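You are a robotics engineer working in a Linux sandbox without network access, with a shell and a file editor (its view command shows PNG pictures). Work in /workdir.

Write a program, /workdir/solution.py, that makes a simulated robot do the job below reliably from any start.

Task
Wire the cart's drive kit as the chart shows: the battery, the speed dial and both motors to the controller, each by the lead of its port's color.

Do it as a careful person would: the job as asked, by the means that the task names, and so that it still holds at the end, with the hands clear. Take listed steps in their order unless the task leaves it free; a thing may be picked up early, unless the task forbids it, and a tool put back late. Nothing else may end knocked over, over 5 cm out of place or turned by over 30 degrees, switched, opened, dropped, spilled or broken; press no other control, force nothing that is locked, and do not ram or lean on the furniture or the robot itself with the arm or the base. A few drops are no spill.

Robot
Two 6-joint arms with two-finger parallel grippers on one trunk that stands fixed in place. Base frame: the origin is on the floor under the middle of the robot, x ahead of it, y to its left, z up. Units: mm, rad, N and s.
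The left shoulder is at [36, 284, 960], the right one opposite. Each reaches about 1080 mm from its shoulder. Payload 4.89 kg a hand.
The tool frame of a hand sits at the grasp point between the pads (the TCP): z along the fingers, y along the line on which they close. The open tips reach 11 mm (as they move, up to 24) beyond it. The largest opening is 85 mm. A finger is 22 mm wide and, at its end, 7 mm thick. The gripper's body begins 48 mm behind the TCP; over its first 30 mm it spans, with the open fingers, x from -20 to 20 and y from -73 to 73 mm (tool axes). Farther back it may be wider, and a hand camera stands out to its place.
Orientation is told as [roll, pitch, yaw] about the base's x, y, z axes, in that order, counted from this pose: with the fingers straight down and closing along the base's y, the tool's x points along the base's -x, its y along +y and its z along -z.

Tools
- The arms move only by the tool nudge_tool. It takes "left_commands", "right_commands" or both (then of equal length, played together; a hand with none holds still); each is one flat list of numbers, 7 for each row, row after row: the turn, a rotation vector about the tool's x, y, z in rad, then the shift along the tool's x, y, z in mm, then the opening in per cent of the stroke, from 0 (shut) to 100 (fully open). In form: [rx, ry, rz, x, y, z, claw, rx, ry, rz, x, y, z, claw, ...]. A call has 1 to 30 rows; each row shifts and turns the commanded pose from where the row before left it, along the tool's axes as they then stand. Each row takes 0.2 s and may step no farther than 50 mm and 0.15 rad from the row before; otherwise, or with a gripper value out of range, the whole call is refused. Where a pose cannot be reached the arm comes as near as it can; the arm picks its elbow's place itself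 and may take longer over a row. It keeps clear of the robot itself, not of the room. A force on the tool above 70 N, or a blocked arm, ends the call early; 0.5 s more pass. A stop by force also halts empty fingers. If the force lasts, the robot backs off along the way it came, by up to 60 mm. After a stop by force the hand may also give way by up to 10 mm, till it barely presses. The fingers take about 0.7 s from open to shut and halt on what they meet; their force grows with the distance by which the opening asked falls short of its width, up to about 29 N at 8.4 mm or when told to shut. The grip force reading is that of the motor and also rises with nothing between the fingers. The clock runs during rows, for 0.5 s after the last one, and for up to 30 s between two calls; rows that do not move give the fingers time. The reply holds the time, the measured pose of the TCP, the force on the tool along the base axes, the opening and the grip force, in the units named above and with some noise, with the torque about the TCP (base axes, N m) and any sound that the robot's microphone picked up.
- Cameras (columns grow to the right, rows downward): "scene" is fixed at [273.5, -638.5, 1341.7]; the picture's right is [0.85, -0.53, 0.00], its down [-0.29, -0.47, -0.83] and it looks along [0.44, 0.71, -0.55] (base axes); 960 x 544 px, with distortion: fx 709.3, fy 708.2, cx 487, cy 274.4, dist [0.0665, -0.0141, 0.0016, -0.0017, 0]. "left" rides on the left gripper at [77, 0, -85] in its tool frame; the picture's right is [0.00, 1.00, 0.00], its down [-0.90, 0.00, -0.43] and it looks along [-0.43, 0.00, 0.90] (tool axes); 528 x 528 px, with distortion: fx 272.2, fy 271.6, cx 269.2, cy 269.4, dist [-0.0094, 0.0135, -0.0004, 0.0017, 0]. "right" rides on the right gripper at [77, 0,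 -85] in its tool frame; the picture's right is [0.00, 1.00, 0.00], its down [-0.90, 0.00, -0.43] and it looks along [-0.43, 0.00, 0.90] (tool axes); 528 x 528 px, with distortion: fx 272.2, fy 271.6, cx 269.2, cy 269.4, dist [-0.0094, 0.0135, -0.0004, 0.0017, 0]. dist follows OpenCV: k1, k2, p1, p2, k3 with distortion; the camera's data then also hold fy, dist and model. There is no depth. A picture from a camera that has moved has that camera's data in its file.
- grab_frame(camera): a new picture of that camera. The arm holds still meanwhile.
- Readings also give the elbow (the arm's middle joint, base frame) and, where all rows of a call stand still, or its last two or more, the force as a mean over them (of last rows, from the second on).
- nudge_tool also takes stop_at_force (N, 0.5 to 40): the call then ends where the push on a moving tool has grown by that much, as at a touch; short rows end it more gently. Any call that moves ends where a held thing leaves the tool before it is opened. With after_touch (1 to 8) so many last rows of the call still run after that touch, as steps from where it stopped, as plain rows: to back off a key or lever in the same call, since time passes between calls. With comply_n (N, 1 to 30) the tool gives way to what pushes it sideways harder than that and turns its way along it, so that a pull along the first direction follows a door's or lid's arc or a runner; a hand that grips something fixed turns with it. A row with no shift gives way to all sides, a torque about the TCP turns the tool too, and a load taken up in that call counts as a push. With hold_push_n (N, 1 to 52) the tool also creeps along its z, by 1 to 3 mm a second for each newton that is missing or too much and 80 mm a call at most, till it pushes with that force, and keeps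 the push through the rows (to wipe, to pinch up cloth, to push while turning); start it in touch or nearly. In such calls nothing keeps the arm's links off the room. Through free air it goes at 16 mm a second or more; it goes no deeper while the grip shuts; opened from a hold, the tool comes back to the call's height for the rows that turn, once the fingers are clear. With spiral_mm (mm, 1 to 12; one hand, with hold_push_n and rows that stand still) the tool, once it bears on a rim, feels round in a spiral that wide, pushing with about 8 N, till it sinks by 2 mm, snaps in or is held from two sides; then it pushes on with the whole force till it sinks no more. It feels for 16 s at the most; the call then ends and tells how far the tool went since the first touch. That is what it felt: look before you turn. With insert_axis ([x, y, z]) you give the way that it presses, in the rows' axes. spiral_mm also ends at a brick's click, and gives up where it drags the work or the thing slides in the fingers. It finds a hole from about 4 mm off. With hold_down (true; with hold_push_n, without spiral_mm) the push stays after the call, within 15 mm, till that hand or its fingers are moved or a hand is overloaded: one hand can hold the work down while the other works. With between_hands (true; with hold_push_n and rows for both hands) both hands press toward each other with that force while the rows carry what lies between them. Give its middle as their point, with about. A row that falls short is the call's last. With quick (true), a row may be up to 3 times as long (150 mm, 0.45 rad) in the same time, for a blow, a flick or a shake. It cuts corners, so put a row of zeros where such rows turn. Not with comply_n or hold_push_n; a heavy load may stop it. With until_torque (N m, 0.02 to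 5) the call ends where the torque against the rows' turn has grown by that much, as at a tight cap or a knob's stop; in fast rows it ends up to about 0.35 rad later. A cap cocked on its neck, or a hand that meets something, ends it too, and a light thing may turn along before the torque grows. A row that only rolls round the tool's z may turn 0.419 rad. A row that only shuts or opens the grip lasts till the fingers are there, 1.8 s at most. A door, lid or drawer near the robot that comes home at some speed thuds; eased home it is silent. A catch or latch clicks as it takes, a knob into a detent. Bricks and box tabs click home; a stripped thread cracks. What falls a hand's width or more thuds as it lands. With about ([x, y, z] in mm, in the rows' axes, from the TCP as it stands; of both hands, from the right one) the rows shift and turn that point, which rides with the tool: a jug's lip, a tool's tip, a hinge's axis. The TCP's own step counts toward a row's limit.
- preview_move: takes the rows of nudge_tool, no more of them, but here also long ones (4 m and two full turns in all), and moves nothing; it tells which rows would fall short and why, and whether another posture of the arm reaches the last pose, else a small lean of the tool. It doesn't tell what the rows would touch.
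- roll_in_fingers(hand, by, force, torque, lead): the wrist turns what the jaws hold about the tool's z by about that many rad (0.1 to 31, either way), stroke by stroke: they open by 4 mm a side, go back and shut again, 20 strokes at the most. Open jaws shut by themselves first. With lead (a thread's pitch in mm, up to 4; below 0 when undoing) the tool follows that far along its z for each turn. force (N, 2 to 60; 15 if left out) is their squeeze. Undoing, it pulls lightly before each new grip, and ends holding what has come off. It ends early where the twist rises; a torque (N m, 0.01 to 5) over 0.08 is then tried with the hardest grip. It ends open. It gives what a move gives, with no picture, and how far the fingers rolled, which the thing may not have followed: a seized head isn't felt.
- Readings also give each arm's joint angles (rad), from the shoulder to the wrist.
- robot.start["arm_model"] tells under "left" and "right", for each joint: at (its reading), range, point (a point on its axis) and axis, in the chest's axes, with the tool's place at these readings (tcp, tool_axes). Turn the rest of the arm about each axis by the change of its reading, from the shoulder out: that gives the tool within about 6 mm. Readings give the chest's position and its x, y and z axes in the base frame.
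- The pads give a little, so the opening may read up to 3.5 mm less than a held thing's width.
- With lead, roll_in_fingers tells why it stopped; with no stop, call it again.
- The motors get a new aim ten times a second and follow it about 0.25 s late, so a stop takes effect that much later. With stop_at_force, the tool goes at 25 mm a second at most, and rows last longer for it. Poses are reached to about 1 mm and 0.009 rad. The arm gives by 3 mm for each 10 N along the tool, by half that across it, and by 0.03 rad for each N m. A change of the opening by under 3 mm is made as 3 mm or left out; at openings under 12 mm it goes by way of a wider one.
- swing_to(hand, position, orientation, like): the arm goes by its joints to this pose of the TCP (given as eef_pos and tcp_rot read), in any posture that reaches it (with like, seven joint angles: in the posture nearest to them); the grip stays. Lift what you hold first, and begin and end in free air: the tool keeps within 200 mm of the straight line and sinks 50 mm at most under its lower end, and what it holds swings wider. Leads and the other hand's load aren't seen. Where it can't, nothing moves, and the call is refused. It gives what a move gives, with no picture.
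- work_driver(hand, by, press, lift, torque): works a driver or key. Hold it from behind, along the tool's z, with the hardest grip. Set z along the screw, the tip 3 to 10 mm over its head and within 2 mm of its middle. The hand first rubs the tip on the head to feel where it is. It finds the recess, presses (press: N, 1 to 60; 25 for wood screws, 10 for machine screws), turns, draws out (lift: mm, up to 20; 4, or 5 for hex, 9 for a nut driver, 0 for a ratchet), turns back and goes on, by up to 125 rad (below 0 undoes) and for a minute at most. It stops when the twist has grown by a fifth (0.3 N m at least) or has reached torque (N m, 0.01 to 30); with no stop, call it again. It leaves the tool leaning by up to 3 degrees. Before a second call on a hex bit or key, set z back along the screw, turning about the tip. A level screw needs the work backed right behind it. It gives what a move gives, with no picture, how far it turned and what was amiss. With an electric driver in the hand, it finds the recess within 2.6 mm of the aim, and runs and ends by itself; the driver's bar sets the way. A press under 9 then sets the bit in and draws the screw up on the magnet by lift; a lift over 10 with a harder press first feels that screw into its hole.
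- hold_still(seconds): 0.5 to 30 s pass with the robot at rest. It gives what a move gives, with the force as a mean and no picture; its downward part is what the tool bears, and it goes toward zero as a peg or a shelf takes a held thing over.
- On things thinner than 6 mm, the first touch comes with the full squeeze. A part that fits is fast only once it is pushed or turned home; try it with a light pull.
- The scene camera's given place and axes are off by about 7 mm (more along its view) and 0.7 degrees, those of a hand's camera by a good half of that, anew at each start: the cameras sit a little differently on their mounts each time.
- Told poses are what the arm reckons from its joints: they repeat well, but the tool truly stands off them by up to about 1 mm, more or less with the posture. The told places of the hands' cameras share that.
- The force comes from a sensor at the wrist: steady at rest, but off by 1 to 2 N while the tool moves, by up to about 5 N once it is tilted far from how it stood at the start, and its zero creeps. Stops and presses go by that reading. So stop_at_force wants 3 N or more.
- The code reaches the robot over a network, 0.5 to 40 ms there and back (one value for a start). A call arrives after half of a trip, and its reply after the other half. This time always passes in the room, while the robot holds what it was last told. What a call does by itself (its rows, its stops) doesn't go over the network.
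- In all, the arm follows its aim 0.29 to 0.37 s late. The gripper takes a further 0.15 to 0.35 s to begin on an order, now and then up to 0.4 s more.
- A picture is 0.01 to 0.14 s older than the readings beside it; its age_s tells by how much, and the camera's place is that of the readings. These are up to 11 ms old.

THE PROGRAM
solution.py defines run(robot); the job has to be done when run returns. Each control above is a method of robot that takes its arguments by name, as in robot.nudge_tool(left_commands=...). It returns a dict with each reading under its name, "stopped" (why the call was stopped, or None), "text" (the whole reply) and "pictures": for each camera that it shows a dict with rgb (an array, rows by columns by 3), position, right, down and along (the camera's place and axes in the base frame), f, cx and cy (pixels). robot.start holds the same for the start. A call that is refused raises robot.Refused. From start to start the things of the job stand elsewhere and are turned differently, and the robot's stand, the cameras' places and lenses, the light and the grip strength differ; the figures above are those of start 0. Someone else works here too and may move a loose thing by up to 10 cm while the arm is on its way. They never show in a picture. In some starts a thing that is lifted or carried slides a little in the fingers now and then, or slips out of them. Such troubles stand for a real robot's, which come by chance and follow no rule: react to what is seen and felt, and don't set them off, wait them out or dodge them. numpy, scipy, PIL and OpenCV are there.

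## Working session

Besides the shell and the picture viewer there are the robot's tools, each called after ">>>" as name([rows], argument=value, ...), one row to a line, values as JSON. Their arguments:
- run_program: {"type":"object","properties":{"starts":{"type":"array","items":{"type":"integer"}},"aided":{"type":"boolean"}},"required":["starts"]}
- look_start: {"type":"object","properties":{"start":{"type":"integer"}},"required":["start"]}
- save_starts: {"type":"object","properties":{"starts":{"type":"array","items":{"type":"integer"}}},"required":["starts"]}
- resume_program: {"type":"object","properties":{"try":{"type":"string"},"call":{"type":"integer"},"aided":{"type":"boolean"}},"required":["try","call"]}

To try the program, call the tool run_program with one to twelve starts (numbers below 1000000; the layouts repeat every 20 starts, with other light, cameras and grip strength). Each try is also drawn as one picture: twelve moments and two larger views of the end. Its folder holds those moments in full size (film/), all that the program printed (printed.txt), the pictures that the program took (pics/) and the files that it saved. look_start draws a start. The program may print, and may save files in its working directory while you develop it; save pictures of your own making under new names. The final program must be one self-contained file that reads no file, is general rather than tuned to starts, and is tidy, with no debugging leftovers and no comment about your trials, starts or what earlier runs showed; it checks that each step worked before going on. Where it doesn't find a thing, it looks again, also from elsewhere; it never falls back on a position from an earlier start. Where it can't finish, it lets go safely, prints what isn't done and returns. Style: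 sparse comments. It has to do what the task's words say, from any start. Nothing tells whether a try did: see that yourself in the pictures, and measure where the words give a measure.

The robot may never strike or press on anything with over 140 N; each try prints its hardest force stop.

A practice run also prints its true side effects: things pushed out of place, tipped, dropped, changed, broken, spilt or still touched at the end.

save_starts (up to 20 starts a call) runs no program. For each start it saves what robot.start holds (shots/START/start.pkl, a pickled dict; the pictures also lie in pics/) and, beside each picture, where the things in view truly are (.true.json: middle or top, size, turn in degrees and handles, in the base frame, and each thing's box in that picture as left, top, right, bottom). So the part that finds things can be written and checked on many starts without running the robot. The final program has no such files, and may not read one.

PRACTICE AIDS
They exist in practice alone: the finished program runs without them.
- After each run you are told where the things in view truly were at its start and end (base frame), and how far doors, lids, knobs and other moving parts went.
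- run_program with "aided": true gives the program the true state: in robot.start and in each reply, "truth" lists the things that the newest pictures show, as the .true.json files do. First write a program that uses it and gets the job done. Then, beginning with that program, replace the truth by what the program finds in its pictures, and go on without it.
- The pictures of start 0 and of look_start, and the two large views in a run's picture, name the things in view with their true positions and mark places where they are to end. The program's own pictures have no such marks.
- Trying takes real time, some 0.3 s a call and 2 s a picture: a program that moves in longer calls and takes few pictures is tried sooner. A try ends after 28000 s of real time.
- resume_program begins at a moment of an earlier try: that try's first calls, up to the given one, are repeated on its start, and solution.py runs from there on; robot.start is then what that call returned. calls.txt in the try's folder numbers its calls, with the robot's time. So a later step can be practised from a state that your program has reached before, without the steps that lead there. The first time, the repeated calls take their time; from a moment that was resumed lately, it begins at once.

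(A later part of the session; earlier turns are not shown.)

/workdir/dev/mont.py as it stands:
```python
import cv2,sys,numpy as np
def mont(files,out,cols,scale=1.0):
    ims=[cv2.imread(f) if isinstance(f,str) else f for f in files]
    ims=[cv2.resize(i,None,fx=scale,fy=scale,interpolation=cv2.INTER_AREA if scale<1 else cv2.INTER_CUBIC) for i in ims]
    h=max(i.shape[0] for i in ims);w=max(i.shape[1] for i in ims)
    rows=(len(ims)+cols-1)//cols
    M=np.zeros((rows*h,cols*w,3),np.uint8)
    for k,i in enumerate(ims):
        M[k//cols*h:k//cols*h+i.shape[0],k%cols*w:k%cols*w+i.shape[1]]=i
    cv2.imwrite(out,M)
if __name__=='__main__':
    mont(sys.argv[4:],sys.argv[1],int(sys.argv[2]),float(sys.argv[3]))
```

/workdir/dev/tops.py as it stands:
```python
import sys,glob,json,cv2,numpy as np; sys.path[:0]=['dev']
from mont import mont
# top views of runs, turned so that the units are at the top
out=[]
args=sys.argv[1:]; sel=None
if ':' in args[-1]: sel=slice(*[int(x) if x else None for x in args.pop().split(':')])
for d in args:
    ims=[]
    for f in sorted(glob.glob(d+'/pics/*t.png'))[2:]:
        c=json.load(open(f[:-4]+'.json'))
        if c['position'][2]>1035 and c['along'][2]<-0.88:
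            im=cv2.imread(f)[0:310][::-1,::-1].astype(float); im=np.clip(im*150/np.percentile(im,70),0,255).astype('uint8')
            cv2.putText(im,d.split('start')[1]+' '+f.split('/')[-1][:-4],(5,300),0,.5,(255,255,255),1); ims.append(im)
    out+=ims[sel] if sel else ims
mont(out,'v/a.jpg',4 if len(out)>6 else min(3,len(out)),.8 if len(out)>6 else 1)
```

```bash
cd /workdir && grep -vE "sight|15:" runs/019_start47/log.txt | cut -c1-150 | head -42; python dev/tops.py runs/019_start47 0:16
```

```text
view right -210 [('r', -92, -146, -90), ('y', -152, -165, -93), ('b', -44, -258, -90), ('g', -205, -209, -89)]
  blue right grip (-3, 0, 15, False) 19 False 4.0
  hover [ 0.3  1.2 -0. ] -0.8 0.95  touch True past 0.5  gap 13.0 [0.6 0.4 1.2]
  lay (array([ -85., -263.,    7.]), -90)
view right -210 [('r', -92, -145, -89), ('y', -151, -165, -93), ('b', -84, -265, -96), ('g', -205, -209, -89)]
view left 210 [('r', -90, 278, 90), ('y', -124, 258, 87), ('b', -41, 157, 87), ('g', -212, 216, 91)]
  blue left grip (-3, 0, -20, False) 19 False 3.2
  hover [ 0.9  1.5 -0. ] -0.1 0.96  touch True past 0.5  gap 13.0 [ 1.7 -1.7  3. ]
  lay (array([-165.,  247.,    7.]), 87)
view left 210 [('r', -90, 278, 90), ('y', -124, 258, 86), ('b', -168, 248, 91), ('g', -212, 216, 91)]
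view left 200 [('r', -90, 278, 90), ('y', -124, 259, 86), ('b', -167, 248, 91), ('g', -212, 216, 91)]
  red left grip (-3, 10, 0, False) 22 True 7.7
  hover [-0.   0.5 -0. ] 0.3 0.94  touch True past -0.0  gap 13.0 [ 0.  -1.2  0.7]
view right -138 [('r', -92, -193, -78), ('y', -152, -165, -94), ('b', -78, -166, -78), ('g', -204, -209, -89)]
  red right grip (6, 0, 20, False) 19 False 2.3
  hover [ 0.6  0.2 -0. ] -0.6 0.95  touch True past 0.4  gap 13.7 [ 0.3 -0.4  0.4]
  lay (array([-110., -198.,    7.]), -79)
view right -138 [('r', -112, -196, -84), ('y', -152, -166, -93), ('b', -77, -167, -77), ('g', -205, -209, -89)]
  red right grip (-7, 10, 0, False) 22 True 7.3
  hover [ 0.   0.8 -0. ] -0.4 0.95  touch True past 0.1  gap 13.0 [-0.1  0.3  0.5]
view right -200 [('y', -152, -164, -93), ('b', -78, -167, -77), ('g', -205, -209, -89)]
  yellow right grip (-3, 10, 0, False) 22 True 7.7
  hover [ 1.5  1.6 -0. ] -1.7 0.92  touch True past 0.3  gap 14.0 [ 0.  -0.5 -0.2]
view left 147 [('y', -139, 202, 80), ('b', -167, 247, 94), ('g', -212, 216, 91)]
  caught
view left 109 [('y', -139, 202, 80), ('b', -168, 248, 94), ('b', -78, -166, -77), ('g', -213, 216, 91)]
  no grip
  yellow left grip (-7, 10, 0, False) 22 True 7.3
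  hover [-0.1  1.   0. ] 0.1 0.93  touch True past 0.1  gap 13.0 [ 0.3 -1.5  0.6]
view left 200 [('b', -200, 197, 68), ('g', -212, 216, 91)]
  blue left grip (-27.0, 10, 15, False) 14 False -0.2
  hover [ 0.7  0.6 -0. ] -0.6 0.94  touch True past -0.4   <heard: thud>  gap 0.0 [-1.  -0.1  0. ]
   <heard: thud>  not taken
view left 200 []
view left 0 [('b', -89, -189, -88)]
view right -189 [('b', -88, -189, -87)]
  blue right grip (1, 10, 0, False) 22 True 7.0
  hover [ 0.2  0.7 -0. ] -0.6 0.95  touch True past 0.1  gap 13.0 [-0.2  0.3  0. ]
view left 170 [('b', -222, 182, 147)]
  blue left grip (-3, 10, 0, False) 22 True 7.7
  hover [1.  0.5 0. ] 0.6 0.95  touch True past 0.1  gap 13.3 [-0.1 -0.6 -0.1]
view right -200 []
```

View /workdir/v/a.jpg

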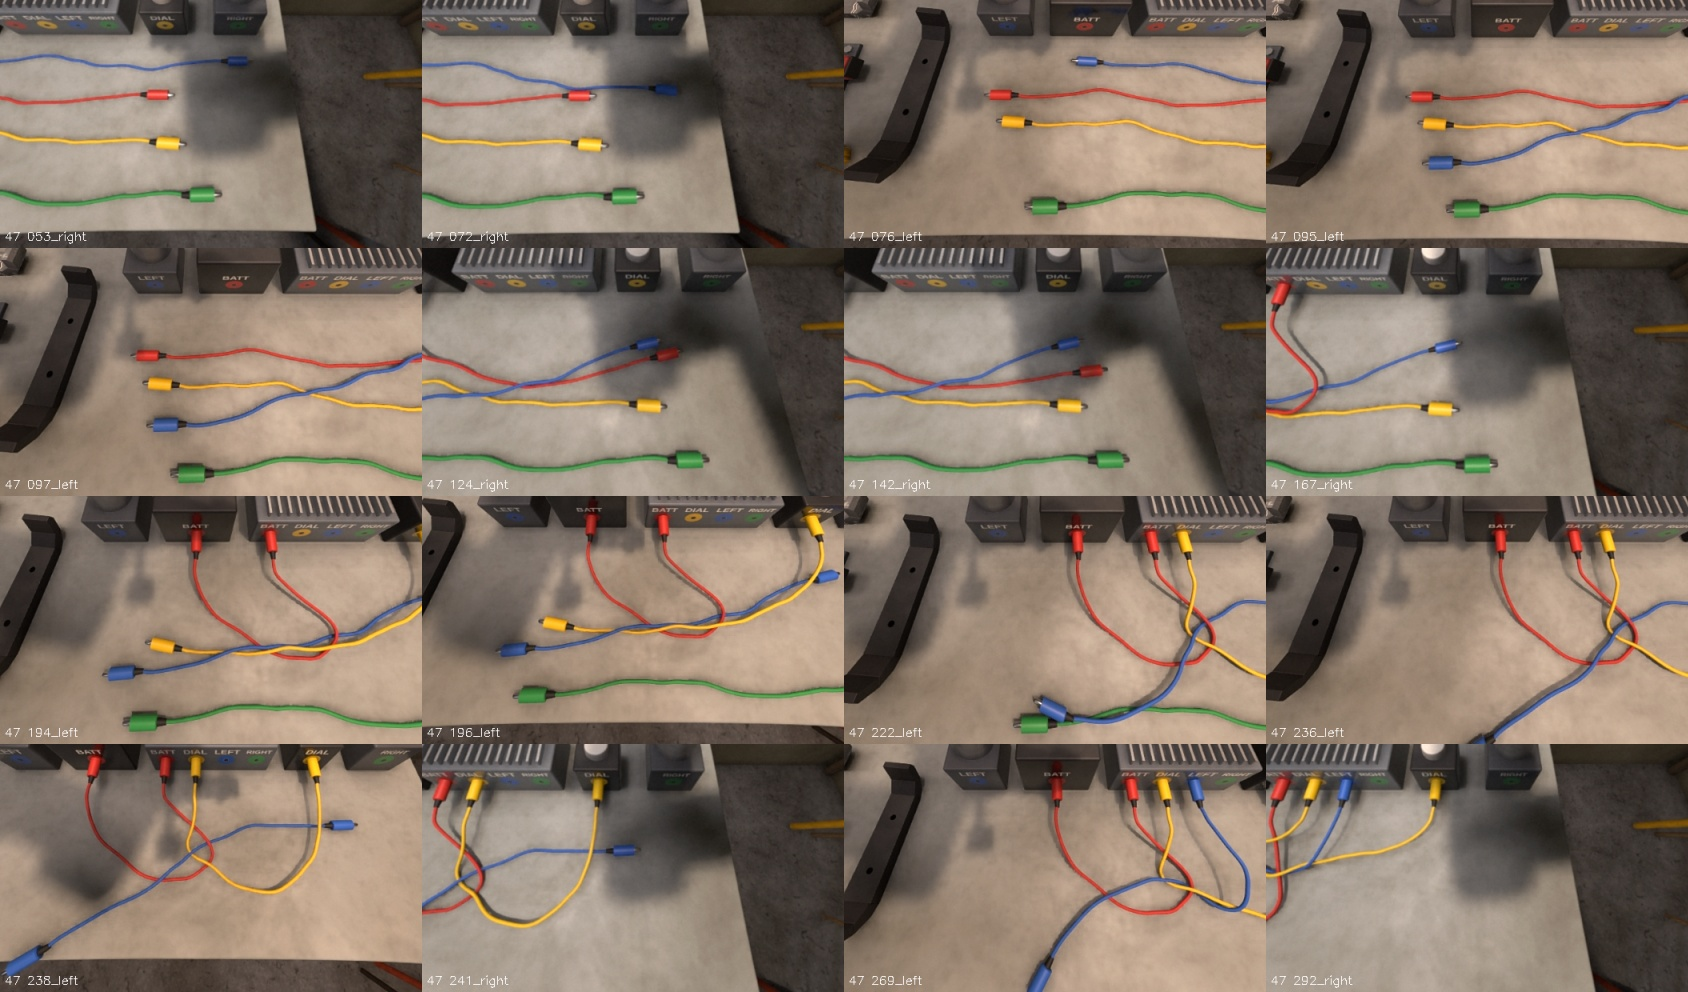

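```bash
cd /workdir && wc -l src/*.py && cat build.sh && cat src/a_base.py
```

```text
  453 src/a_base.py
  232 src/b_plugs.py
  158 src/c_grips.py
  369 src/d_job.py
 1212 total
#!/bin/bash
cd /workdir
cat src/a_base.py src/b_plugs.py src/c_grips.py src/d_job.py > solution.py
if [ "$1" = final ]; then sed -i '/# dbg$/d' solution.py; fi
python -m pyflakes solution.py 2>/dev/null; python -c "import solution"
"""Wire the drive kit: every lead joins the two ports of its colour.

Lengths are in mm, angles in rad, forces in N, places in the base frame.
"""
from collections import Counter
from dataclasses import dataclass, field, replace
from itertools import product

import cv2
import numpy as np
from scipy import ndimage
from scipy.optimize import least_squares
from scipy.spatial.transform import Rotation

# Battery, speed dial, left motor, right motor.
HUES = {"red": 1.0, "yellow": 46.0, "blue": 222.0, "green": 133.0}
FIRST_SIDE = {"red": 1, "yellow": -1, "blue": 1, "green": -1}  # the end to plug in first: 1 left, -1 right

BARREL_R, BARREL_HALF = 7.0, 14.0
PIN, BOOT, CORD_R = 10.0, 10.0, 2.0
LEAD_LENGTH = 380.0
DISC_R, PORT_HEIGHT = 12.0, 36.0
AREA_FRONT, AREA_RIGHT, AREA_LEFT = 238.0, 85.0, 115.0  # how far the work area reaches beyond the ports
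VERBOSE = False  # dbg
import functools, builtins  # dbg
print = functools.partial(builtins.print, file=open("log.txt", "a"), flush=True)  # dbg
UNIT_STEPS = ((0, 95), (13, 123), (33, 148))  # no unit is higher, from so far behind its front on

STROKE, TIP = 85.0, 23.5
PINCHED = 12.9  # the gap that the fingers read on a barrel
TILT = 10  # degrees that the hand leans away from the units as it plugs in
LIFT_OFF, STAND_OFF = 0.8, 45.0
PULL_LIMIT = 6.0

UP = np.array([0.0, 0.0, 1.0])
TOOL = np.zeros(3), np.eye(3)
STILL = (0.0,) * 6
deg = np.radians


def unit(v):
    return v / np.linalg.norm(v)


def wrap(angle):
    return (angle + np.pi) % (2 * np.pi) - np.pi


def direction(yaw, pitch=0.0):
    return np.array([np.cos(yaw) * np.cos(pitch), np.sin(yaw) * np.cos(pitch), np.sin(pitch)])


def tool_axes(yaw, tilt=0.0, roll=0.0):
    """Fingers down, tipped forward by tilt, then rolled about the level heading yaw."""
    return Rotation.from_euler("yxz", [-tilt, roll, yaw]).as_matrix() @ np.diag([-1.0, 1.0, -1.0])


def partly(axes, goal_axes, share):
    return axes @ Rotation.from_rotvec(share * Rotation.from_matrix(axes.T @ goal_axes).as_rotvec()).as_matrix()


def at_least(place, height):
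    return np.array([*place[:2], max(place[2], height)])


# ---------------------------------------------------------------- pictures

class Shot:
    """A hand camera's picture with its geometry and colour maps."""

    def __init__(self, picture, mount=np.zeros(6)):
        self.told_place = np.array(picture["position"], float)
        self.told_axes = np.column_stack([picture["right"], picture["down"], picture["along"]])
        self.matrix = np.array([[picture["f"], 0, picture["cx"]],
                                [0, picture.get("fy", picture["f"]), picture["cy"]], [0, 0, 1.0]])
        self.dist = np.array(picture.get("dist", np.zeros(5)), float)
        self.correct(mount)

        rgb = cv2.GaussianBlur(np.asarray(picture["rgb"], np.float32), (0, 0), 0.7)
        upper = rgb[:300:3, ::3].reshape(-1, 3)
        light = upper.sum(1)
        rgb /= np.median(upper[light >= np.percentile(light, 60)], axis=0).astype(np.float32)
        self.hue, _, self.value = cv2.split(cv2.cvtColor(rgb, cv2.COLOR_RGB2HSV))
        self.chroma = self.value - rgb.min(2)
        self.strength = np.clip((self.chroma / (self.value + 0.05) - 0.17) / 0.24, 0, 1)
        self.cover = {}
        for colour, centre in HUES.items():
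            off = np.abs((self.hue - centre + 180) % 360 - 180)
            self.cover[colour] = self.strength * np.clip((28 - off) / 10, 0, 1)

    def correct(self, mount):
        self.place = self.told_place + self.told_axes @ mount[:3]
        self.axes = self.told_axes @ Rotation.from_rotvec(mount[3:]).as_matrix()

    def project(self, points):
        q = (np.asarray(points, float) - self.place) @ self.axes
        depth = np.maximum(q[..., 2], 1.0)
        x, y = np.clip(q[..., 0] / depth, -2, 2), np.clip(q[..., 1] / depth, -2, 2)
        k1, k2, p1, p2, k3 = self.dist
        rr = x * x + y * y
        gain = 1 + rr * (k1 + rr * (k2 + rr * k3))
        u = x * gain + 2 * p1 * x * y + p2 * (rr + 2 * x * x)
        v = y * gain + 2 * p2 * x * y + p1 * (rr + 2 * y * y)
        return np.stack([u, v], -1) * np.diag(self.matrix)[:2] + self.matrix[:2, 2]

    def rays(self, pixels):
        """Directions through pixels, scaled to unit depth."""
        pixels = np.asarray(pixels, float)
        flat = cv2.undistortPoints(pixels.reshape(-1, 1, 2), self.matrix, self.dist).reshape(pixels.shape)
        return flat @ self.axes[:, :2].T + self.axes[:, 2]

    def on_plane(self, pixels, point, normal):
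        rays = self.rays(pixels)
        return self.place + rays * ((point - self.place) @ normal / (rays @ normal))[..., None]

    def sample(self, image, points, beyond=0.0):
        pixels = self.project(points)
        return ndimage.map_coordinates(image, [pixels[..., 1], pixels[..., 0]], order=1, cval=beyond)

    def others(self, colour):
        return np.max([cover for name, cover in self.cover.items() if name != colour], axis=0)


def hole_centre(shot, colour, ellipse):
    """Centre of the colourless spot inside a port's disc, or None if there is none."""
    (u, v), (a, b), angle = ellipse
    inner = np.zeros(shot.chroma.shape, np.uint8)
    cv2.ellipse(inner, ((u, v), (a * 0.65, b * 0.65), angle), 1, -1)
    rows, cols = np.nonzero(inner)
    if len(rows) < 12:
        return None
    tint = shot.chroma[rows, cols] * np.clip(np.cos(deg(shot.hue[rows, cols] - HUES[colour])), 0, 1)
    ring = np.percentile(tint, 75)
    if np.percentile(tint, 4) >= 0.65 * ring:
        return None
    weight = np.clip(0.75 * ring - tint, 0, None) ** 2
    return np.array([cols @ weight, rows @ weight]) / weight.sum()


def find_discs(shot):
    """Coloured discs with a hole, as (colour, pixel, rough place from the disc's size)."""
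    found = []
    signal = shot.chroma * (shot.strength > 0.2)
    peak = cv2.dilate(cv2.blur(signal, (3, 3)), np.ones((15, 15), np.uint8))
    mask = (signal > 0.5 * peak) & (signal > 0.03)
    for contour in cv2.findContours(mask.astype(np.uint8), cv2.RETR_LIST, cv2.CHAIN_APPROX_NONE)[0]:
        area, rim = -cv2.contourArea(contour, oriented=True), contour[:, 0]
        if area < 70:
            continue
        ellipse = (u, v), (a, b), angle = cv2.fitEllipse(contour)
        if not 0.85 * area < np.pi * a * b / 4 < 1.15 * area or min(a, b) < 6:
            continue
        upright = (rim - (u, v)) @ Rotation.from_euler("z", angle, degrees=True).as_matrix()[:2, :2]
        misfit = (np.hypot(2 * upright[:, 0] / a, 2 * upright[:, 1] / b) - 1) * min(a, b) / 2
        if misfit.std() > 0.45 + 0.01 * min(a, b):
            continue
        cols, rows = np.rint(0.7 * rim + 0.3 * rim.mean(0)).astype(int).T
        share, colour = max((cover[rows, cols].mean(), colour) for colour, cover in shot.cover.items())
        pixel = hole_centre(shot, colour, ellipse)
        if share < 0.4 or pixel is None or np.hypot(*(pixel - (u, v))) > 0.1 * max(a, b):
            continue
        ray, spread = unit(shot.rays(pixel)), shot.rays(rim)
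        spread = spread / (spread @ ray)[:, None] - ray
        radius = np.sqrt(2 * np.linalg.eigvalsh(np.cov(spread.T))[-1]) + 0.4 / shot.matrix[0, 0]
        found.append((colour, pixel, shot.place + ray * DISC_R / radius))
    return found


# ---------------------------------------------------------------- arms

class Hand:
    """One arm with its gripper and camera. Keeps track of the commanded pose."""

    def __init__(self, robot, side, sounds):
        self.robot, self.side, self.sounds = robot, side, sounds
        self.sign = 1.0 if side == "left" else -1.0
        self.base = np.array(robot.start["arm_model"][side]["point"][0], float) + robot.start["chest position"]
        self.mount = np.zeros(6)
        self.read(robot.start)
        self.aim, self.aim_axes, self.opening = self.place, self.axes, min(self.gap, STROKE)

    def read(self, reply):
        self.place = np.array(reply[self.side + "_eef_pos"], float)
        turn = Rotation.from_euler("xyz", reply[self.side + "_tcp_rot"])
        self.axes = turn.as_matrix() @ np.diag([-1.0, 1.0, -1.0])
        self.force = np.array(reply[self.side + "_ft_force"], float)  # dbg
        self.gap = float(reply[self.side + "_finger_gap"])

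    def listen(self, reply):
        for line in reply["text"].splitlines():
            if line.startswith("heard"):
                self.sounds.update(line.replace(",", " ").split()[1:])
                print("   <" + line + ">", end="")  # dbg
        return reply

    def send(self, rows, **options):
        """Plays rows; returns why they were stopped or refused, or None."""
        claw = float(np.clip(100 * self.opening / STROKE, 0, 100))
        flat = [float(x) for row in rows for x in (*row, claw)]
        try:
            reply = self.listen(self.robot.nudge_tool(**{self.side + "_commands": flat}, **options))
        except self.robot.Refused as refusal:
            print("REFUSED", refusal)  # dbg
            return f"refused: {refusal}"
        self.read(reply)
        self.stop = reply["stopped"] and reply["stopped"].split("):")[-1][:40]  # dbg
        if reply["stopped"]:
            self.aim, self.aim_axes = self.place, self.axes
        return reply["stopped"]

    def move(self, *poses, step=45.0, turn=0.14, guard=None):
        """Goes through (place, axes) poses in straight lines; False if it was stopped."""
        rows = []
        place, axes = self.aim, self.aim_axes
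        for goal, goal_axes in poses:
            shift = np.asarray(goal, float) - place
            spin = Rotation.from_matrix(axes.T @ goal_axes).as_rotvec()
            count = int(max(1, np.ceil(np.linalg.norm(shift) / step), np.ceil(np.linalg.norm(spin) / turn)))
            for _ in range(count):
                row = (*(spin / count), *(axes.T @ shift / count))
                place, axes = place + shift / count, axes @ Rotation.from_rotvec(spin / count).as_matrix()
                rows.append((row, place, axes))
        options = {"stop_at_force": guard} if guard else {}
        for first in range(0, len(rows), 30):
            part = rows[first:first + 30]
            if self.send([row for row, _, _ in part], **options):
                return False
            _, self.aim, self.aim_axes = part[-1]
        return True

    def shift(self, by, **options):
        return self.move((self.aim + by, self.aim_axes), **options)

    def arrive(self, *poses, within=1.2, **options):
        """A move through free air that is corrected by the measured pose."""
        if not self.move(*poses, **options):
            return False
        goal, goal_axes = poses[-1]
        for _ in range(2):
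            slant = Rotation.from_matrix(self.axes.T @ goal_axes).magnitude()
            if np.linalg.norm(self.place - goal) < within and slant < 0.015:
                break
            self.aim, self.aim_axes = self.place, self.axes
            if not self.move(poses[-1], **options):
                return False
        self.aim, self.aim_axes = (self.aim, self.aim_axes) if self.near(goal) else (self.place, self.axes)
        return self.near(goal)

    def near(self, goal):
        return np.linalg.norm(self.place - goal) < 4

    def grip(self, opening):
        self.opening = opening
        self.send([STILL])

    def press(self, way, force, **options):
        """Pushes one way with a steady force."""
        self.send([STILL] * 5, hold_push_n=force, insert_axis=(self.axes.T @ way).tolist(), **options)
        self.aim, self.aim_axes = self.place, self.axes

    @property
    def holding(self):
        return self.opening == 0 and self.gap > 1.5

    def look(self):
        reply = self.listen(self.robot.grab_frame(camera=self.side))
        return Shot(reply["pictures"][self.side], self.mount)

    def reaches(self, place, axes):
        wrist = place - 242 * axes[:, 2]
        return np.linalg.norm(wrist - self.base) < 885 and self.sign * wrist[1] > -260

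    def park(self):
        self.arrive((np.array([660.0, 440 * self.sign, 1055.0]), tool_axes(0)), within=4)


# ---------------------------------------------------------------- ports

@dataclass
class Kit:
    ports: dict  # colour -> its two ports, the right one first
    inward: np.ndarray
    middle: np.ndarray
    table: float
    filled: set = field(default_factory=set)  # (colour, index) of the ports that hold their plug

    @property
    def yaw(self):
        return np.arctan2(self.inward[1], self.inward[0])

    @property
    def along(self):
        return np.cross(UP, self.inward)

    def at(self, ahead, left, height):
        """A place told from the middle of the units' fronts, on the bench."""
        return np.array([*self.middle[:2], self.table + height]) + ahead * self.inward + left * self.along

    def local(self, points):
        return (points - self.at(0, 0, 0)) @ np.column_stack([self.inward, self.along, UP])

    @property
    def span(self):
        lefts = [self.local(port)[1] for pair in self.ports.values() for port in pair]
        return min(lefts), max(lefts)

    def free(self, colour):
        return [index for index in (0, 1) if (colour, index) not in self.filled]

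    def anchors(self, colour):
        """Where the cord leaves the seated plugs of a lead."""
        return [port - (2 * BARREL_HALF + BOOT) * self.inward
                for index, port in enumerate(self.ports[colour]) if (colour, index) in self.filled]

    def loop(self, colour):
        """Where a wired lead lies: its right and left end, and how far it reaches out from the units."""
        right, left = (self.local(port)[1] for port in self.ports[colour])
        return right, left, 2 * BARREL_HALF + BOOT + 0.43 * np.sqrt(max(LEAD_LENGTH ** 2 - (left - right) ** 2, 0))

    def loops(self, ahead=0.0):
        """The wired leads that reach out about this far."""
        loops = [self.loop(colour) for colour in HUES if not self.free(colour)]
        return [loop for loop in loops if loop[2] + 15 > -ahead]

    def strands_between(self, start, end):
        """Whether wired leads run out from the units between two places, given as (ahead, left)."""
        crossed = np.zeros(np.shape(end[1]), bool)
        for right, left, depth in self.loops():
            for strand in (right, left):
                crossed |= ((start[1] - strand) * (end[1] - strand) < 0) & (depth + 15 > -np.maximum(start[0], end[0]))
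        return crossed


def meet(sights):
    """The point nearest to the rays of (shot, pixel) sights."""
    left, right = np.zeros((3, 3)), np.zeros(3)
    for shot, pixel in sights:
        ray = unit(shot.rays(pixel))
        across = np.eye(3) - np.outer(ray, ray)
        left += across
        right += across @ shot.place
    return np.linalg.lstsq(left, right, rcond=None)[0]


def group_discs(views):
    """Sights of the same disc, gathered over (hand, shot, discs) views."""
    groups = []
    for hand, shot, discs in views:
        for colour, pixel, rough in discs:
            for group in groups:
                if group["colour"] == colour and np.linalg.norm(np.median(group["rough"], axis=0) - rough) < 45:
                    break
            else:
                group = {"colour": colour, "rough": [], "sights": []}
                groups.append(group)
            group["rough"].append(rough)
            group["sights"].append((hand, shot, pixel))
    for group in groups:
        sights = group["sights"]
        while len(sights) >= 2:
            group["place"] = place = meet([sight[1:] for sight in sights])
            misses = [np.linalg.norm(np.cross(place - shot.place, unit(shot.rays(pixel)))) for _, shot, pixel in sights]
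            if max(misses) < 16:
                break
            del sights[int(np.argmax(misses))]
    kept = []
    for group in sorted(groups, key=lambda group: -len(group["sights"])):
        if len(group["sights"]) >= 2 and all(np.linalg.norm(group["place"] - other["place"]) > 25 for other in kept):
            kept.append(group)
    return kept


def port_row(groups):
    """The largest set of discs that stand in one level line, with two of a colour at most."""
    best = []
    for i, a in enumerate(groups):
        for b in groups[:i]:
            line = unit((b["place"] - a["place"]) * (1, 1, 0) + 1e-6)
            row = [g for g in groups if np.linalg.norm(np.cross(g["place"] - a["place"], line)) < 15]
            best = max(best, row, key=len)
    return [group for colour in HUES for group in [g for g in best if g["colour"] == colour][:2]]


def adjust(hands, row):
    """Refines the cameras' mounts and the ports' places together."""
    def misses(x):
        mounts = dict(zip(hands, x[:12].reshape(2, 6)))
        out = [mount / (4, 4, 4, 0.007, 0.007, 0.007) * 0.5 for mount in mounts.values()]
        for group, place in zip(row, x[12:].reshape(-1, 3)):
            for hand, shot, pixel in group["sights"]:
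                shot.correct(mounts[hand])
                out.append((shot.project(place) - pixel) * np.linalg.norm(place - shot.place) / shot.matrix[0, 0])
        return np.concatenate(out)

    start = np.concatenate([hand.mount for hand in hands] + [group["place"] for group in row])
    fit = least_squares(misses, start, loss="soft_l1", f_scale=0.6, x_scale="jac")
    misses(fit.x)
    for hand, mount in zip(hands, fit.x[:12].reshape(2, 6)):
        hand.mount = mount
    for group, place in zip(row, fit.x[12:].reshape(-1, 3)):
        group["place"] = place
    return fit.fun[12:]


def make_kit(row):
    places = np.array([group["place"] for group in row])
    middle = places.mean(0)
    line = np.linalg.svd((places - middle)[:, :2])[2][0]
    inward = np.array([line[1], -line[0], 0.0]) * np.sign(line[1])
    ports = {colour: sorted((g["place"] for g in row if g["colour"] == colour), key=lambda p: p[1])
             for colour in HUES}
    return Kit(ports, inward, middle, middle[2] - PORT_HEIGHT)


def survey(hands):
    """Finds the ports, and calibrates both hand cameras on them from several sides."""
    views = []

    def look_from(hand, place, axes):
        hand.arrive((np.array(place, float), axes), within=4)
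        shot = hand.look()
        views.append((hand, shot, find_discs(shot)))

    for hand in hands:
        hand.opening = STROKE
        hand.park()
    for ahead, aside in ((620, 170), (540, 300), (700, 100)):
        for hand in hands:
            look_from(hand, (ahead, hand.sign * aside, 950), tool_axes(0, deg(25)))
            look_from(hand, (ahead + 20, hand.sign * (aside - 150), 930), tool_axes(0, deg(35)))
            hand.park()
        row = port_row(group_discs(views))
        if len(row) >= 5:
            break
    else:
        return None

    for back in (0, 40, 80):
        for hand in hands:
            kit = make_kit(row)
            for left, yaw, tilt, roll in ((230, 0, 25, 0), (140, 55, 22, 0), (130, 0, 0, 0), (20, -55, 22, 0),
                                          (20, 0, 25, 0), (120, 0, 35, 18), (120, 0, 35, -18)):
                axes = tool_axes(kit.yaw + deg(yaw) * hand.sign, deg(tilt), deg(roll))
                look_from(hand, kit.at(-85 - back, hand.sign * left, 125), axes)
            hand.park()
            row = port_row(group_discs(views))
        adjust(hands, row)
        row = port_row(row)
        kit = make_kit(row)
        if all(len(pair) == 2 for pair in kit.ports.values()):
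            return kit
    return None
```

```bash
cd /workdir && cat src/b_plugs.py
```

```text
# ---------------------------------------------------------------- plugs

@dataclass
class Plug:
    colour: str
    centre: np.ndarray
    axis: np.ndarray  # from the cord to the pin

    @property
    def yaw(self):
        return np.arctan2(self.axis[1], self.axis[0])

    @property
    def pitch(self):
        return np.arcsin(np.clip(self.axis[2], -1, 1))

    @property
    def axes(self):
        return np.column_stack([self.axis, direction(self.yaw + np.pi / 2), direction(self.yaw, self.pitch + np.pi / 2)])

    def at(self, ahead, left=0.0, up=0.0):
        return self.centre + np.stack(np.broadcast_arrays(ahead, left, up), -1) @ self.axes.T

    def moved(self, x):
        """Shifted along its own axes by x[:3], its pin swung left and up by x[3:5]."""
        return Plug(self.colour, self.at(*x[:3]), unit(self.axes @ (1.0, x[3], x[4])))

    def carried(self, before, after):
        """Where it is once the hand that holds it has gone from one pose to another."""
        turn = after[1] @ before[1].T
        return Plug(self.colour, after[0] + turn @ (self.centre - before[0]), turn @ self.axis)


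def outside(shot, plug, pixels, rear, front, radius):
    """Signed distance in pixels from the outline of a cylinder on the plug's axis."""
    angle = np.linspace(0, 2 * np.pi, 28, endpoint=False)
    rims = plug.at(np.array([[rear], [front]]), radius * np.cos(angle), radius * np.sin(angle))
    points = shot.project(rims.reshape(-1, 3))
    hull = points[cv2.convexHull(points.astype(np.float32), returnPoints=False)[:, 0]]
    edges = np.roll(hull, -1, 0) - hull
    normals = edges[:, ::-1] * (1, -1) / (np.linalg.norm(edges, axis=1, keepdims=True) + 1e-9)
    return (pixels @ normals.T - (hull * normals).sum(1)).max(1)


def window(shot, point, reach):
    """The pixels within reach (mm) of where a point shows."""
    u, v = shot.project(point)
    size = min(reach * shot.matrix[0, 0] / max((point - shot.place) @ shot.axes[:, 2], 1.0), 120)
    height, width = shot.value.shape
    cols, rows = np.meshgrid(np.arange(max(u - size, 0), min(u + size, width - 1), dtype=int),
                             np.arange(max(v - size, 0), min(v + size, height - 1), dtype=int))
    return np.column_stack([cols.ravel(), rows.ravel()])


def fit_plug(shot, guess, doubt, rounds=3):
    """Fits the barrel's outline to a picture. Returns the plug and how well it overlaps there (0 to 1)."""
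    x, overlap = np.zeros(6), 0.0
    doubt = np.array([*doubt, 0.7])
    hidden = cv2.dilate(shot.others(guess.colour), np.ones((3, 3), np.uint8)) > 0.4

    for soft in np.geomspace(2.0, 0.8, rounds):
        plug = guess.moved(x)
        pixels = window(shot, plug.centre, 28)
        if len(pixels) < 100:
            return guess, 0.0
        pixels = pixels[outside(shot, plug, pixels, -BARREL_HALF, BARREL_HALF, BARREL_R) < 2 + 3 * soft]
        pixels = pixels[outside(shot, plug, pixels, -BARREL_HALF - 25, -BARREL_HALF, 4.0) > 0.5]
        pixels = pixels[~hidden[pixels[:, 1], pixels[:, 0]]]
        seen = shot.cover[guess.colour][pixels[:, 1], pixels[:, 0]]

        def drawn(x):
            edge = outside(shot, guess.moved(x), pixels, -BARREL_HALF, BARREL_HALF, BARREL_R) - x[5]
            return 0.5 - 0.5 * np.tanh(edge / soft)

        x = least_squares(lambda x: np.append(drawn(x) - seen, x / doubt), x, x_scale=doubt, max_nfev=12, ftol=1e-3).x
        overlap = np.minimum(drawn(x), seen).sum() / (np.maximum(drawn(x), seen).sum() + 1)
    return guess.moved(x), overlap


def cord_end_score(shot, plug):
    """How much the plug's rear looks like the cord's end: a dark boot, then the cord."""
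    ahead, left = np.meshgrid(np.arange(-36.0, -26), np.arange(-7.0, 8))
    points = plug.at(ahead, left, -1.0)
    cord = np.maximum(shot.sample(shot.cover[plug.colour], points), 0.5 * shot.sample(shot.others(plug.colour), points))
    ahead, left = np.meshgrid(np.arange(-22.0, -17), np.arange(-2.0, 3))
    boot = np.median(shot.sample(shot.value, plug.at(ahead, left), beyond=1.0))
    beside = np.median(shot.sample(shot.value, plug.at(ahead, 6 * left)))
    return cord.max(0).mean() + 0.7 * np.clip(1 - boot / (beside + 0.02), 0, 1)


def pitch_by_boot(shot, plug):
    """How far the pin is raised over the plug's given axis, from how long its boot looks from behind."""
    behind = np.arange(BARREL_HALF, BARREL_HALF + 1.45 * BOOT, 0.25)
    points = plug.at(*np.meshgrid(-behind, np.arange(-1.5, 2, 0.5)))
    tint = shot.sample(shot.chroma * shot.cover[plug.colour], points).mean(0)
    boot = tint[:len(tint) // 2].argmin()
    if tint[boot] >= 0.4 * tint[boot:].max():
        return 0.0
    tip = behind[boot + np.argmax(tint[boot:] > (tint[boot] + tint[boot:].max()) / 2)]
    ahead, _, up = (plug.centre - shot.place) @ plug.axes
    return float(np.clip((tip / (BARREL_HALF + BOOT) - 1) * -up / ahead, -deg(12), deg(12)))


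def barrel_kernels():
    y, x = np.mgrid[-26:27, -26:27]
    for angle in np.linspace(0, np.pi, 12, endpoint=False):
        ahead = np.abs(x * np.cos(angle) + y * np.sin(angle))
        aside = np.abs(y * np.cos(angle) - x * np.sin(angle))
        core = (ahead <= 12) & (aside <= 5.5)
        sides = (ahead <= 12) & (aside >= 10.5) & (aside <= 14)
        ends = (ahead >= 20) & (ahead <= 24) & (aside <= 7)
        yield angle, np.float32(core / core.sum()), np.float32(sides / sides.sum() + ends / ends.sum())


class TopView:
    """A picture from above, laid out on the bench at 1 mm a cell, with the loose plugs in it."""

    def __init__(self, shot, kit):
        self.shot, self.kit = shot, kit
        nadir = kit.local(shot.place)
        self.corner = np.array([-270.0, round(nadir[1]) - 280.0])
        self.left, self.ahead = np.meshgrid(self.corner[1] + np.arange(560), self.corner[0] + np.arange(270))
        points = kit.at(0, 0, BARREL_R) + self.ahead[..., None] * kit.inward + self.left[..., None] * kit.along
        u, v = np.float32(shot.project(points)).transpose(2, 0, 1)
        self.seen = (np.minimum(u, v) > 1) & (np.maximum(u, v) < shot.value.shape[1] - 2)
        self.seen &= (self.left > kit.span[0] - AREA_RIGHT) & (self.left < kit.span[1] + AREA_LEFT)
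        self.seen &= self.ahead > -AREA_FRONT
        self.cover = {}
        for colour, cover in shot.cover.items():
            tint = shot.chroma * cover
            peak = cv2.dilate(tint, np.ones((7, 7), np.uint8)) + 1e-3
            sharp = cover * np.clip((tint / peak - 0.25) / 0.25, 0, 1)
            self.cover[colour] = cv2.remap(sharp, u, v, cv2.INTER_LINEAR) * self.seen
        self.plugs = [plug for colour in HUES if kit.free(colour) for plug in self.find(colour)]

    def cells(self, points):
        return np.moveaxis(self.kit.local(points)[..., :2] - self.corner, -1, 0)

    def read(self, layer, points):
        return ndimage.map_coordinates(layer, self.cells(points), order=0, mode="nearest")

    def find(self, colour):
        own = self.cover[colour]
        others = np.max([cover for name, cover in self.cover.items() if name != colour], axis=0)
        between = cv2.morphologyEx(own, cv2.MORPH_CLOSE, np.ones((9, 9), np.uint8))
        filled = np.maximum(own, 0.8 * np.minimum(others, between))
        angles, scores = zip(*((angle, cv2.filter2D(filled, -1, core) - 0.6 * cv2.filter2D(own, -1, ring))
                               for angle, core, ring in barrel_kernels()))
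        score, best = np.max(scores, axis=0), np.argmax(scores, axis=0)
        plugs = []
        for _ in range(6):
            cell = np.unravel_index(score.argmax(), score.shape)
            if score[cell] < 0.55:
                break
            score[np.hypot(self.ahead - self.ahead[cell], self.left - self.left[cell]) < 14] = 0
            centre = self.kit.at(self.ahead[cell], self.left[cell], BARREL_R)
            if self.is_seated(colour, centre):
                continue
            axis = np.cos(angles[best[cell]]) * self.kit.along + np.sin(angles[best[cell]]) * self.kit.inward
            guess = max((Plug(colour, centre, way) for way in (axis, -axis)), key=lambda p: cord_end_score(self.shot, p))
            plug, overlap = fit_plug(self.shot, guess, (5, 5, 0.1, 0.3, 0.01), 2)
            print('   cand', colour, self.kit.local(centre).round(), round(float(score.max()), 2), round(overlap, 2), [round(cord_end_score(self.shot, Plug(colour, plug.centre, s * plug.axis)), 2) for s in (1, -1)]) if VERBOSE else 0  # dbg
            if overlap > 0.68 and cord_end_score(self.shot, plug) > (0.35 if overlap > 0.86 else 0.6):
                if all(np.linalg.norm(plug.centre - other.centre) > 12 for other in plugs):
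                    plugs.append(plug)
        return plugs

    def is_seated(self, colour, centre):
        pixel = self.shot.project(centre)[None]
        return any(outside(self.shot, seated_plug(self.kit, colour, port), pixel, -BARREL_HALF, BARREL_HALF,
                           BARREL_R)[0] < 1 and filled_port(self.shot, self.kit, colour, port)
                   for port in self.kit.ports[colour])

    def distance_to(self, plug, rear, front):
        """Each cell's distance from a stretch of the plug's axis."""
        centre, axis = self.kit.local(plug.centre), self.kit.local(plug.centre + plug.axis)
        axis = unit((axis - centre)[:2])
        ahead, left = self.ahead - centre[0], self.left - centre[1]
        share = np.clip(ahead * axis[0] + left * axis[1], rear, front)
        return np.hypot(ahead - share * axis[0], left - share * axis[1])

    def loose(self, colour):
        return [plug for plug in self.plugs if plug.colour == colour]

    def caught(self, colour):
        """Whether a lead's cord meets a wired lead that it won't have to cross once it is wired itself."""
        right, left, _ = self.kit.loop(colour)
        near = cv2.dilate(self.cover[colour], np.ones((9, 9), np.uint8)) > 0.45
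        return any(np.sum(near & (self.cover[other] > 0.45)) > 12 for other in HUES
                   if not self.kit.free(other) and (self.kit.loop(other)[0] > left or self.kit.loop(other)[1] < right))

    def heights(self, plug, own=True):
        """How high things stand on the bench, but for the plug and the first bit (or all) of its cord."""
        body = self.distance_to(plug, -BARREL_HALF - BOOT, BARREL_HALF + PIN)
        across = self.distance_to(plug, 4 - BARREL_HALF - BOOT, BARREL_HALF + PIN - 4) < 3
        heights = np.zeros(self.seen.shape, np.float32)
        for colour, cover in self.cover.items():
            cord, level = cover > 0.45, np.full(cover.shape, 2 * CORD_R)
            if colour == plug.colour:
                cord &= own & (self.distance_to(plug, -BARREL_HALF - 35, BARREL_HALF) > BARREL_R + 3)
            if (cord & across).sum() > 4:
                level = np.maximum(level, np.minimum(18, 24 - 0.5 * ndimage.distance_transform_edt(~(cord & across))))
            heights = np.maximum(heights, cord * level)
        for other in self.plugs:
            if np.linalg.norm(other.centre - plug.centre) > 5 or other.colour != plug.colour:
                shape = np.select([self.distance_to(other, 4 - BARREL_HALF, BARREL_HALF - 4) < BARREL_R,
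                                   self.distance_to(other, 2 - BARREL_HALF - BOOT, BARREL_HALF + PIN - 2) < 3.5,
                                   (self.distance_to(other, -BARREL_HALF - 25, 0) < 4) & (heights > 0)], [14, 11, 9])
                heights = np.maximum(heights, shape)
        heights[(body < BARREL_R) & (heights <= 2 * CORD_R)] = 0
        return heights


def seated_plug(kit, colour, port):
    return Plug(colour, port - BARREL_HALF * kit.inward, kit.inward)


def filled_port(shot, kit, colour, port):
    """Whether a barrel of the port's colour stands out of it. The picture is one from above."""
    ahead, left = np.meshgrid(np.arange(-11.0, 2), np.arange(-4.0, 5))
    points = seated_plug(kit, colour, port).at(ahead, left, 3.0)
    own, others = shot.sample(shot.cover[colour], points), shot.sample(shot.others(colour), points)
    return own.sum() > 0.8 * (1 - others).sum() and own.mean() > 0.3


def standing_out(shot, kit, colour, port):
    """How far the barrel in a port stands out beyond its seat."""
    ahead, left = np.meshgrid(-np.arange(0, 30, 0.5), np.arange(-6.0, 7))
    tint = shot.sample(shot.chroma * shot.cover[colour], seated_plug(kit, colour, port).at(ahead, left))
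    wide = (tint > 0.4 * tint[:, :12].mean()).mean(0) > 0.6
    return 0.5 * np.argmin(wide[12:]) + 6.5 - BARREL_HALF
```

```bash
cd /workdir && cat src/c_grips.py
```

```text
# ---------------------------------------------------------------- grips

@dataclass
class Grip:
    place: np.ndarray
    axes: np.ndarray
    opening: float
    width: float
    firm: bool  # deep and straight enough to push the plug home
    score: float
    kind: tuple


def gripper_outline(opening):
    """Points on the gripper, between its fingers and on its camera, in the tool frame."""
    half = opening / 2
    corners = np.array([(11, half + 7, TIP), (8, half + 13, 18), (8, half + 13, -15), (14, half + 29, -20),
                        (20, half + 41, -45), (20, 66, -70), (20, 66, -78), (27, 27, -130)])
    edge = np.concatenate([np.linspace(a, b, 5) for a, b in zip(corners, corners[1:])])
    boxes = np.array([(-57, 21, -80), (-57, 21, -122), (67, 21, -86), (94, 21, -86), (94, 21, -114)])
    between = np.array([(x, y, z) for x in (-11, 0, 11) for y in (0, half) for z in (-30, -15, 0, 12)])
    side = np.concatenate([edge, edge * (-1, 1, 1), boxes, between])
    return np.concatenate([side, side * (1, -1, 1)])


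def finger_soles(opening, width):
    """Points under the fingers, over the whole way that they close."""
    half = opening / 2
    soles = [(x, y, TIP) for x in np.linspace(-11, 11, 12) for y in np.linspace(width / 2 + 0.5, half + 7, 8)]
    soles += [(x, half + y, 18) for x in np.linspace(-8, 8, 7) for y in (9, 11, 13)]
    return np.concatenate([soles, np.array(soles) * (1, -1, 1)])


def clearance(kit, points):
    """The least distance of points from the units, the seated plugs and what stands beside the work."""
    local = kit.local(points)
    ahead, left, height = local.T
    right_end, left_end = kit.span
    beyond = np.maximum(right_end - left, left - left_end)
    gaps = [np.maximum.reduce([front - ahead, height - top, beyond - 50]) for front, top in UNIT_STEPS]
    gaps += [90 - ahead, np.maximum(left_end + 88 - left, height - 55)]
    for colour, index in kit.filled:
        offset = local - kit.local(kit.ports[colour][index])
        offset[:, 0] -= np.clip(offset[:, 0], -2 * (BARREL_HALF + BOOT), 0)
        gaps.append(np.linalg.norm(offset, axis=1) - BARREL_R)
    return np.min(gaps)


def lowest_grip(view, heights, point, axes, soles):
    """The deepest place for the hand round a point, and how far its tips then reach past the point."""
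    level = point - TIP * axes[:, 2]
    under = level + soles @ axes.T
    depth = np.min(under[:, 2] - view.kit.table - view.read(heights, under) - LIFT_OFF) / -axes[2, 2]
    return level + depth * axes[:, 2], depth


def plan_grips(view, plug):
    """All ways to take a plug that keep clear of the things round it."""
    heights, grips = view.heights(plug), []
    holds = [(ahead, 2 * BARREL_R, opening) for ahead in (-3, 1, -7, 6, -11) for opening in (22, 19)]
    holds.append((-BARREL_HALF - 13, 8, 14))
    for (ahead, width, opening), tilt, back in product(holds, (TILT, 0), (False, True)):
        soles, outline = finger_soles(opening, width), gripper_outline(opening)
        yaw = wrap(plug.yaw + back * np.pi)
        if abs(yaw) > deg(150):
            continue
        for roll in (0, 5, -5, 10, -10, 15, -15, 20, -20, 25, -25, 30, -30):
            axes = tool_axes(yaw, deg(tilt), deg(roll))
            place, depth = lowest_grip(view, heights, plug.at(ahead), axes, soles)
            if depth < -1.5 or (room := clearance(view.kit, place + outline @ axes.T)) < 2:
                continue
            firm = tilt == TILT and not back and -7 <= ahead <= 1 and abs(roll) <= 5 and depth > 2.4 and room > 4
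            score = (min(depth, 4.5) + 0.3 * min(room, 10) + 0.3 * (opening == 22)
                     - 0.1 * abs(ahead + 3) - 0.02 * abs(roll) - 0.5 * back)
            grips.append(Grip(place, axes, opening, width, firm, score, (ahead, tilt, roll, back)))
    return grips


def plan_pulls(view, colour, end, port):
    """Ways to draw a lead along by its cord, as (grip, shift), till its end lies where the grip was."""
    kit, heights = view.kit, view.heights(Plug(colour, end, view.kit.inward), own=False)
    room = ndimage.distance_transform_edt((heights == 0) & view.seen)
    own = view.cover[colour] > 0.45
    cells = np.column_stack([view.ahead[own], view.left[own]])
    soles, outline, pulls = finger_soles(18, 2 * CORD_R), gripper_outline(18), []
    for cell in cells[::25]:
        near = cells[np.linalg.norm(cells - cell, axis=1) < 16]
        spread, ways = np.linalg.eigh(np.cov(near.T) if len(near) > 40 else np.zeros((2, 2)))
        point = kit.at(*near.mean(0), CORD_R)
        length = np.linalg.norm(end - point)
        if spread[0] > 9 or spread[1] < 60 or length < 40:
            continue
        axis = ways[0, 1] * kit.inward + ways[1, 1] * kit.along
        axis *= np.sign(axis @ (end - point))
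        ahead, left, _ = kit.local(point)
        goal = kit.local(point - min(length, 220) * axis)
        shift = kit.at(np.clip(goal[0], -160, -95), np.clip(goal[1], *kit.span), CORD_R) - point
        for anchor in kit.anchors(colour):
            slack = max(LEAD_LENGTH - length - 50, np.linalg.norm(point - anchor))
            shift *= max(share for share in np.linspace(0, 1, 21)
                         if np.linalg.norm(point + share * shift - anchor) <= slack)
        yaw = np.arctan(axis[1] / (axis[0] + 1e-9))
        for roll in (0, 6, -6, 12, -12):
            axes = tool_axes(yaw, 0, deg(roll))
            place, depth = lowest_grip(view, heights, point, axes, soles)
            if depth > -1.2 and clearance(kit, place + outline @ axes.T) > 3:
                cost = (0.4 * length + abs(left - kit.local(port)[1]) + 8 * max(24 - view.read(room, point[None])[0], 0)
                        + 2 * max(ahead + 85, 0) + 2 * max(-200 - ahead, 0) + 3 * abs(roll)
                        + max(length - np.linalg.norm(shift), 0))
                kind = (round(ahead / 25), round(left / 25))
                pulls.append((Grip(place, axes, 18, 2 * CORD_R, False, -cost / 30, kind), shift))
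                break
    return pulls


def free_spot(view, taken, plug, allowed):
    """The place nearest to a plug where it can be laid with room all round. The view still shows it as taken."""
    kit = view.kit
    room = ndimage.distance_transform_edt((view.heights(taken, own=False) == 0) & view.seen)
    right_end, left_end = kit.span
    ahead, left = np.meshgrid(np.arange(-195.0, -74, 5), np.arange(right_end - 40, left_end + 45, 5))
    spots = kit.at(0, 0, BARREL_R) + ahead.reshape(-1, 1) * kit.inward + left.reshape(-1, 1) * kit.along
    way = spots - plug.centre
    wired = sum((view.cover[colour] for colour in HUES if not kit.free(colour)), np.zeros(room.shape))
    path = plug.centre + np.linspace(0.1, 1, 25)[:, None, None] * way
    crossing = view.read(cv2.dilate(wired, np.ones((7, 7), np.uint8)), path).max(0) > 0.45
    detour = 130 * (crossing | kit.strands_between(kit.local(plug.centre), (ahead.ravel(), left.ravel())))
    travel = np.linalg.norm(way, axis=1) + 1.5 * np.clip(-way @ plug.axis, 0, None) + detour
    heading = np.clip(wrap(plug.yaw - kit.yaw), -deg(110), deg(110)) + kit.yaw
    options = []
    for yaw in heading + deg((0, 25, -25)):
        axis, side = direction(yaw), direction(yaw + np.pi / 2)
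        beside = np.min([view.read(room, spots + a * axis + b * side) for a in (-11, -3, 5) for b in (-13, 0, 13)], 0)
        ends = np.min([view.read(room, spots + a * axis) for a in (-30, -20, 20)], 0)
        cramp = 12 * np.clip(18 - beside, 0, None) + 80 * (beside < 9) + 5 * np.clip(12 - ends, 0, None)
        options += zip(travel + cramp + 25 * abs(yaw - heading), spots, [yaw] * len(spots))
    for _, spot, yaw in sorted(options, key=lambda option: option[0]):
        laid = Plug(plug.colour, spot, direction(yaw))
        if allowed(laid):
            place, axes = firm_pose(laid)
            if clearance(kit, place + gripper_outline(22) @ axes.T) > 14:
                return laid
    return None


def firm_pose(plug):
    axes = tool_axes(plug.yaw, deg(TILT))
    return plug.at(-3.0) - 19 * axes[:, 2], axes


def pose_for(held, goal):
    """The hand's pose that brings a plug, given in the tool frame, to the goal."""
    back = held.axis[0] > 0
    forward = -held.axis if back else held.axis
    axes = tool_axes(goal.yaw + back * np.pi, np.arctan2(forward[2], -forward[0]))
    return goal.centre - axes @ held.centre, axes
```

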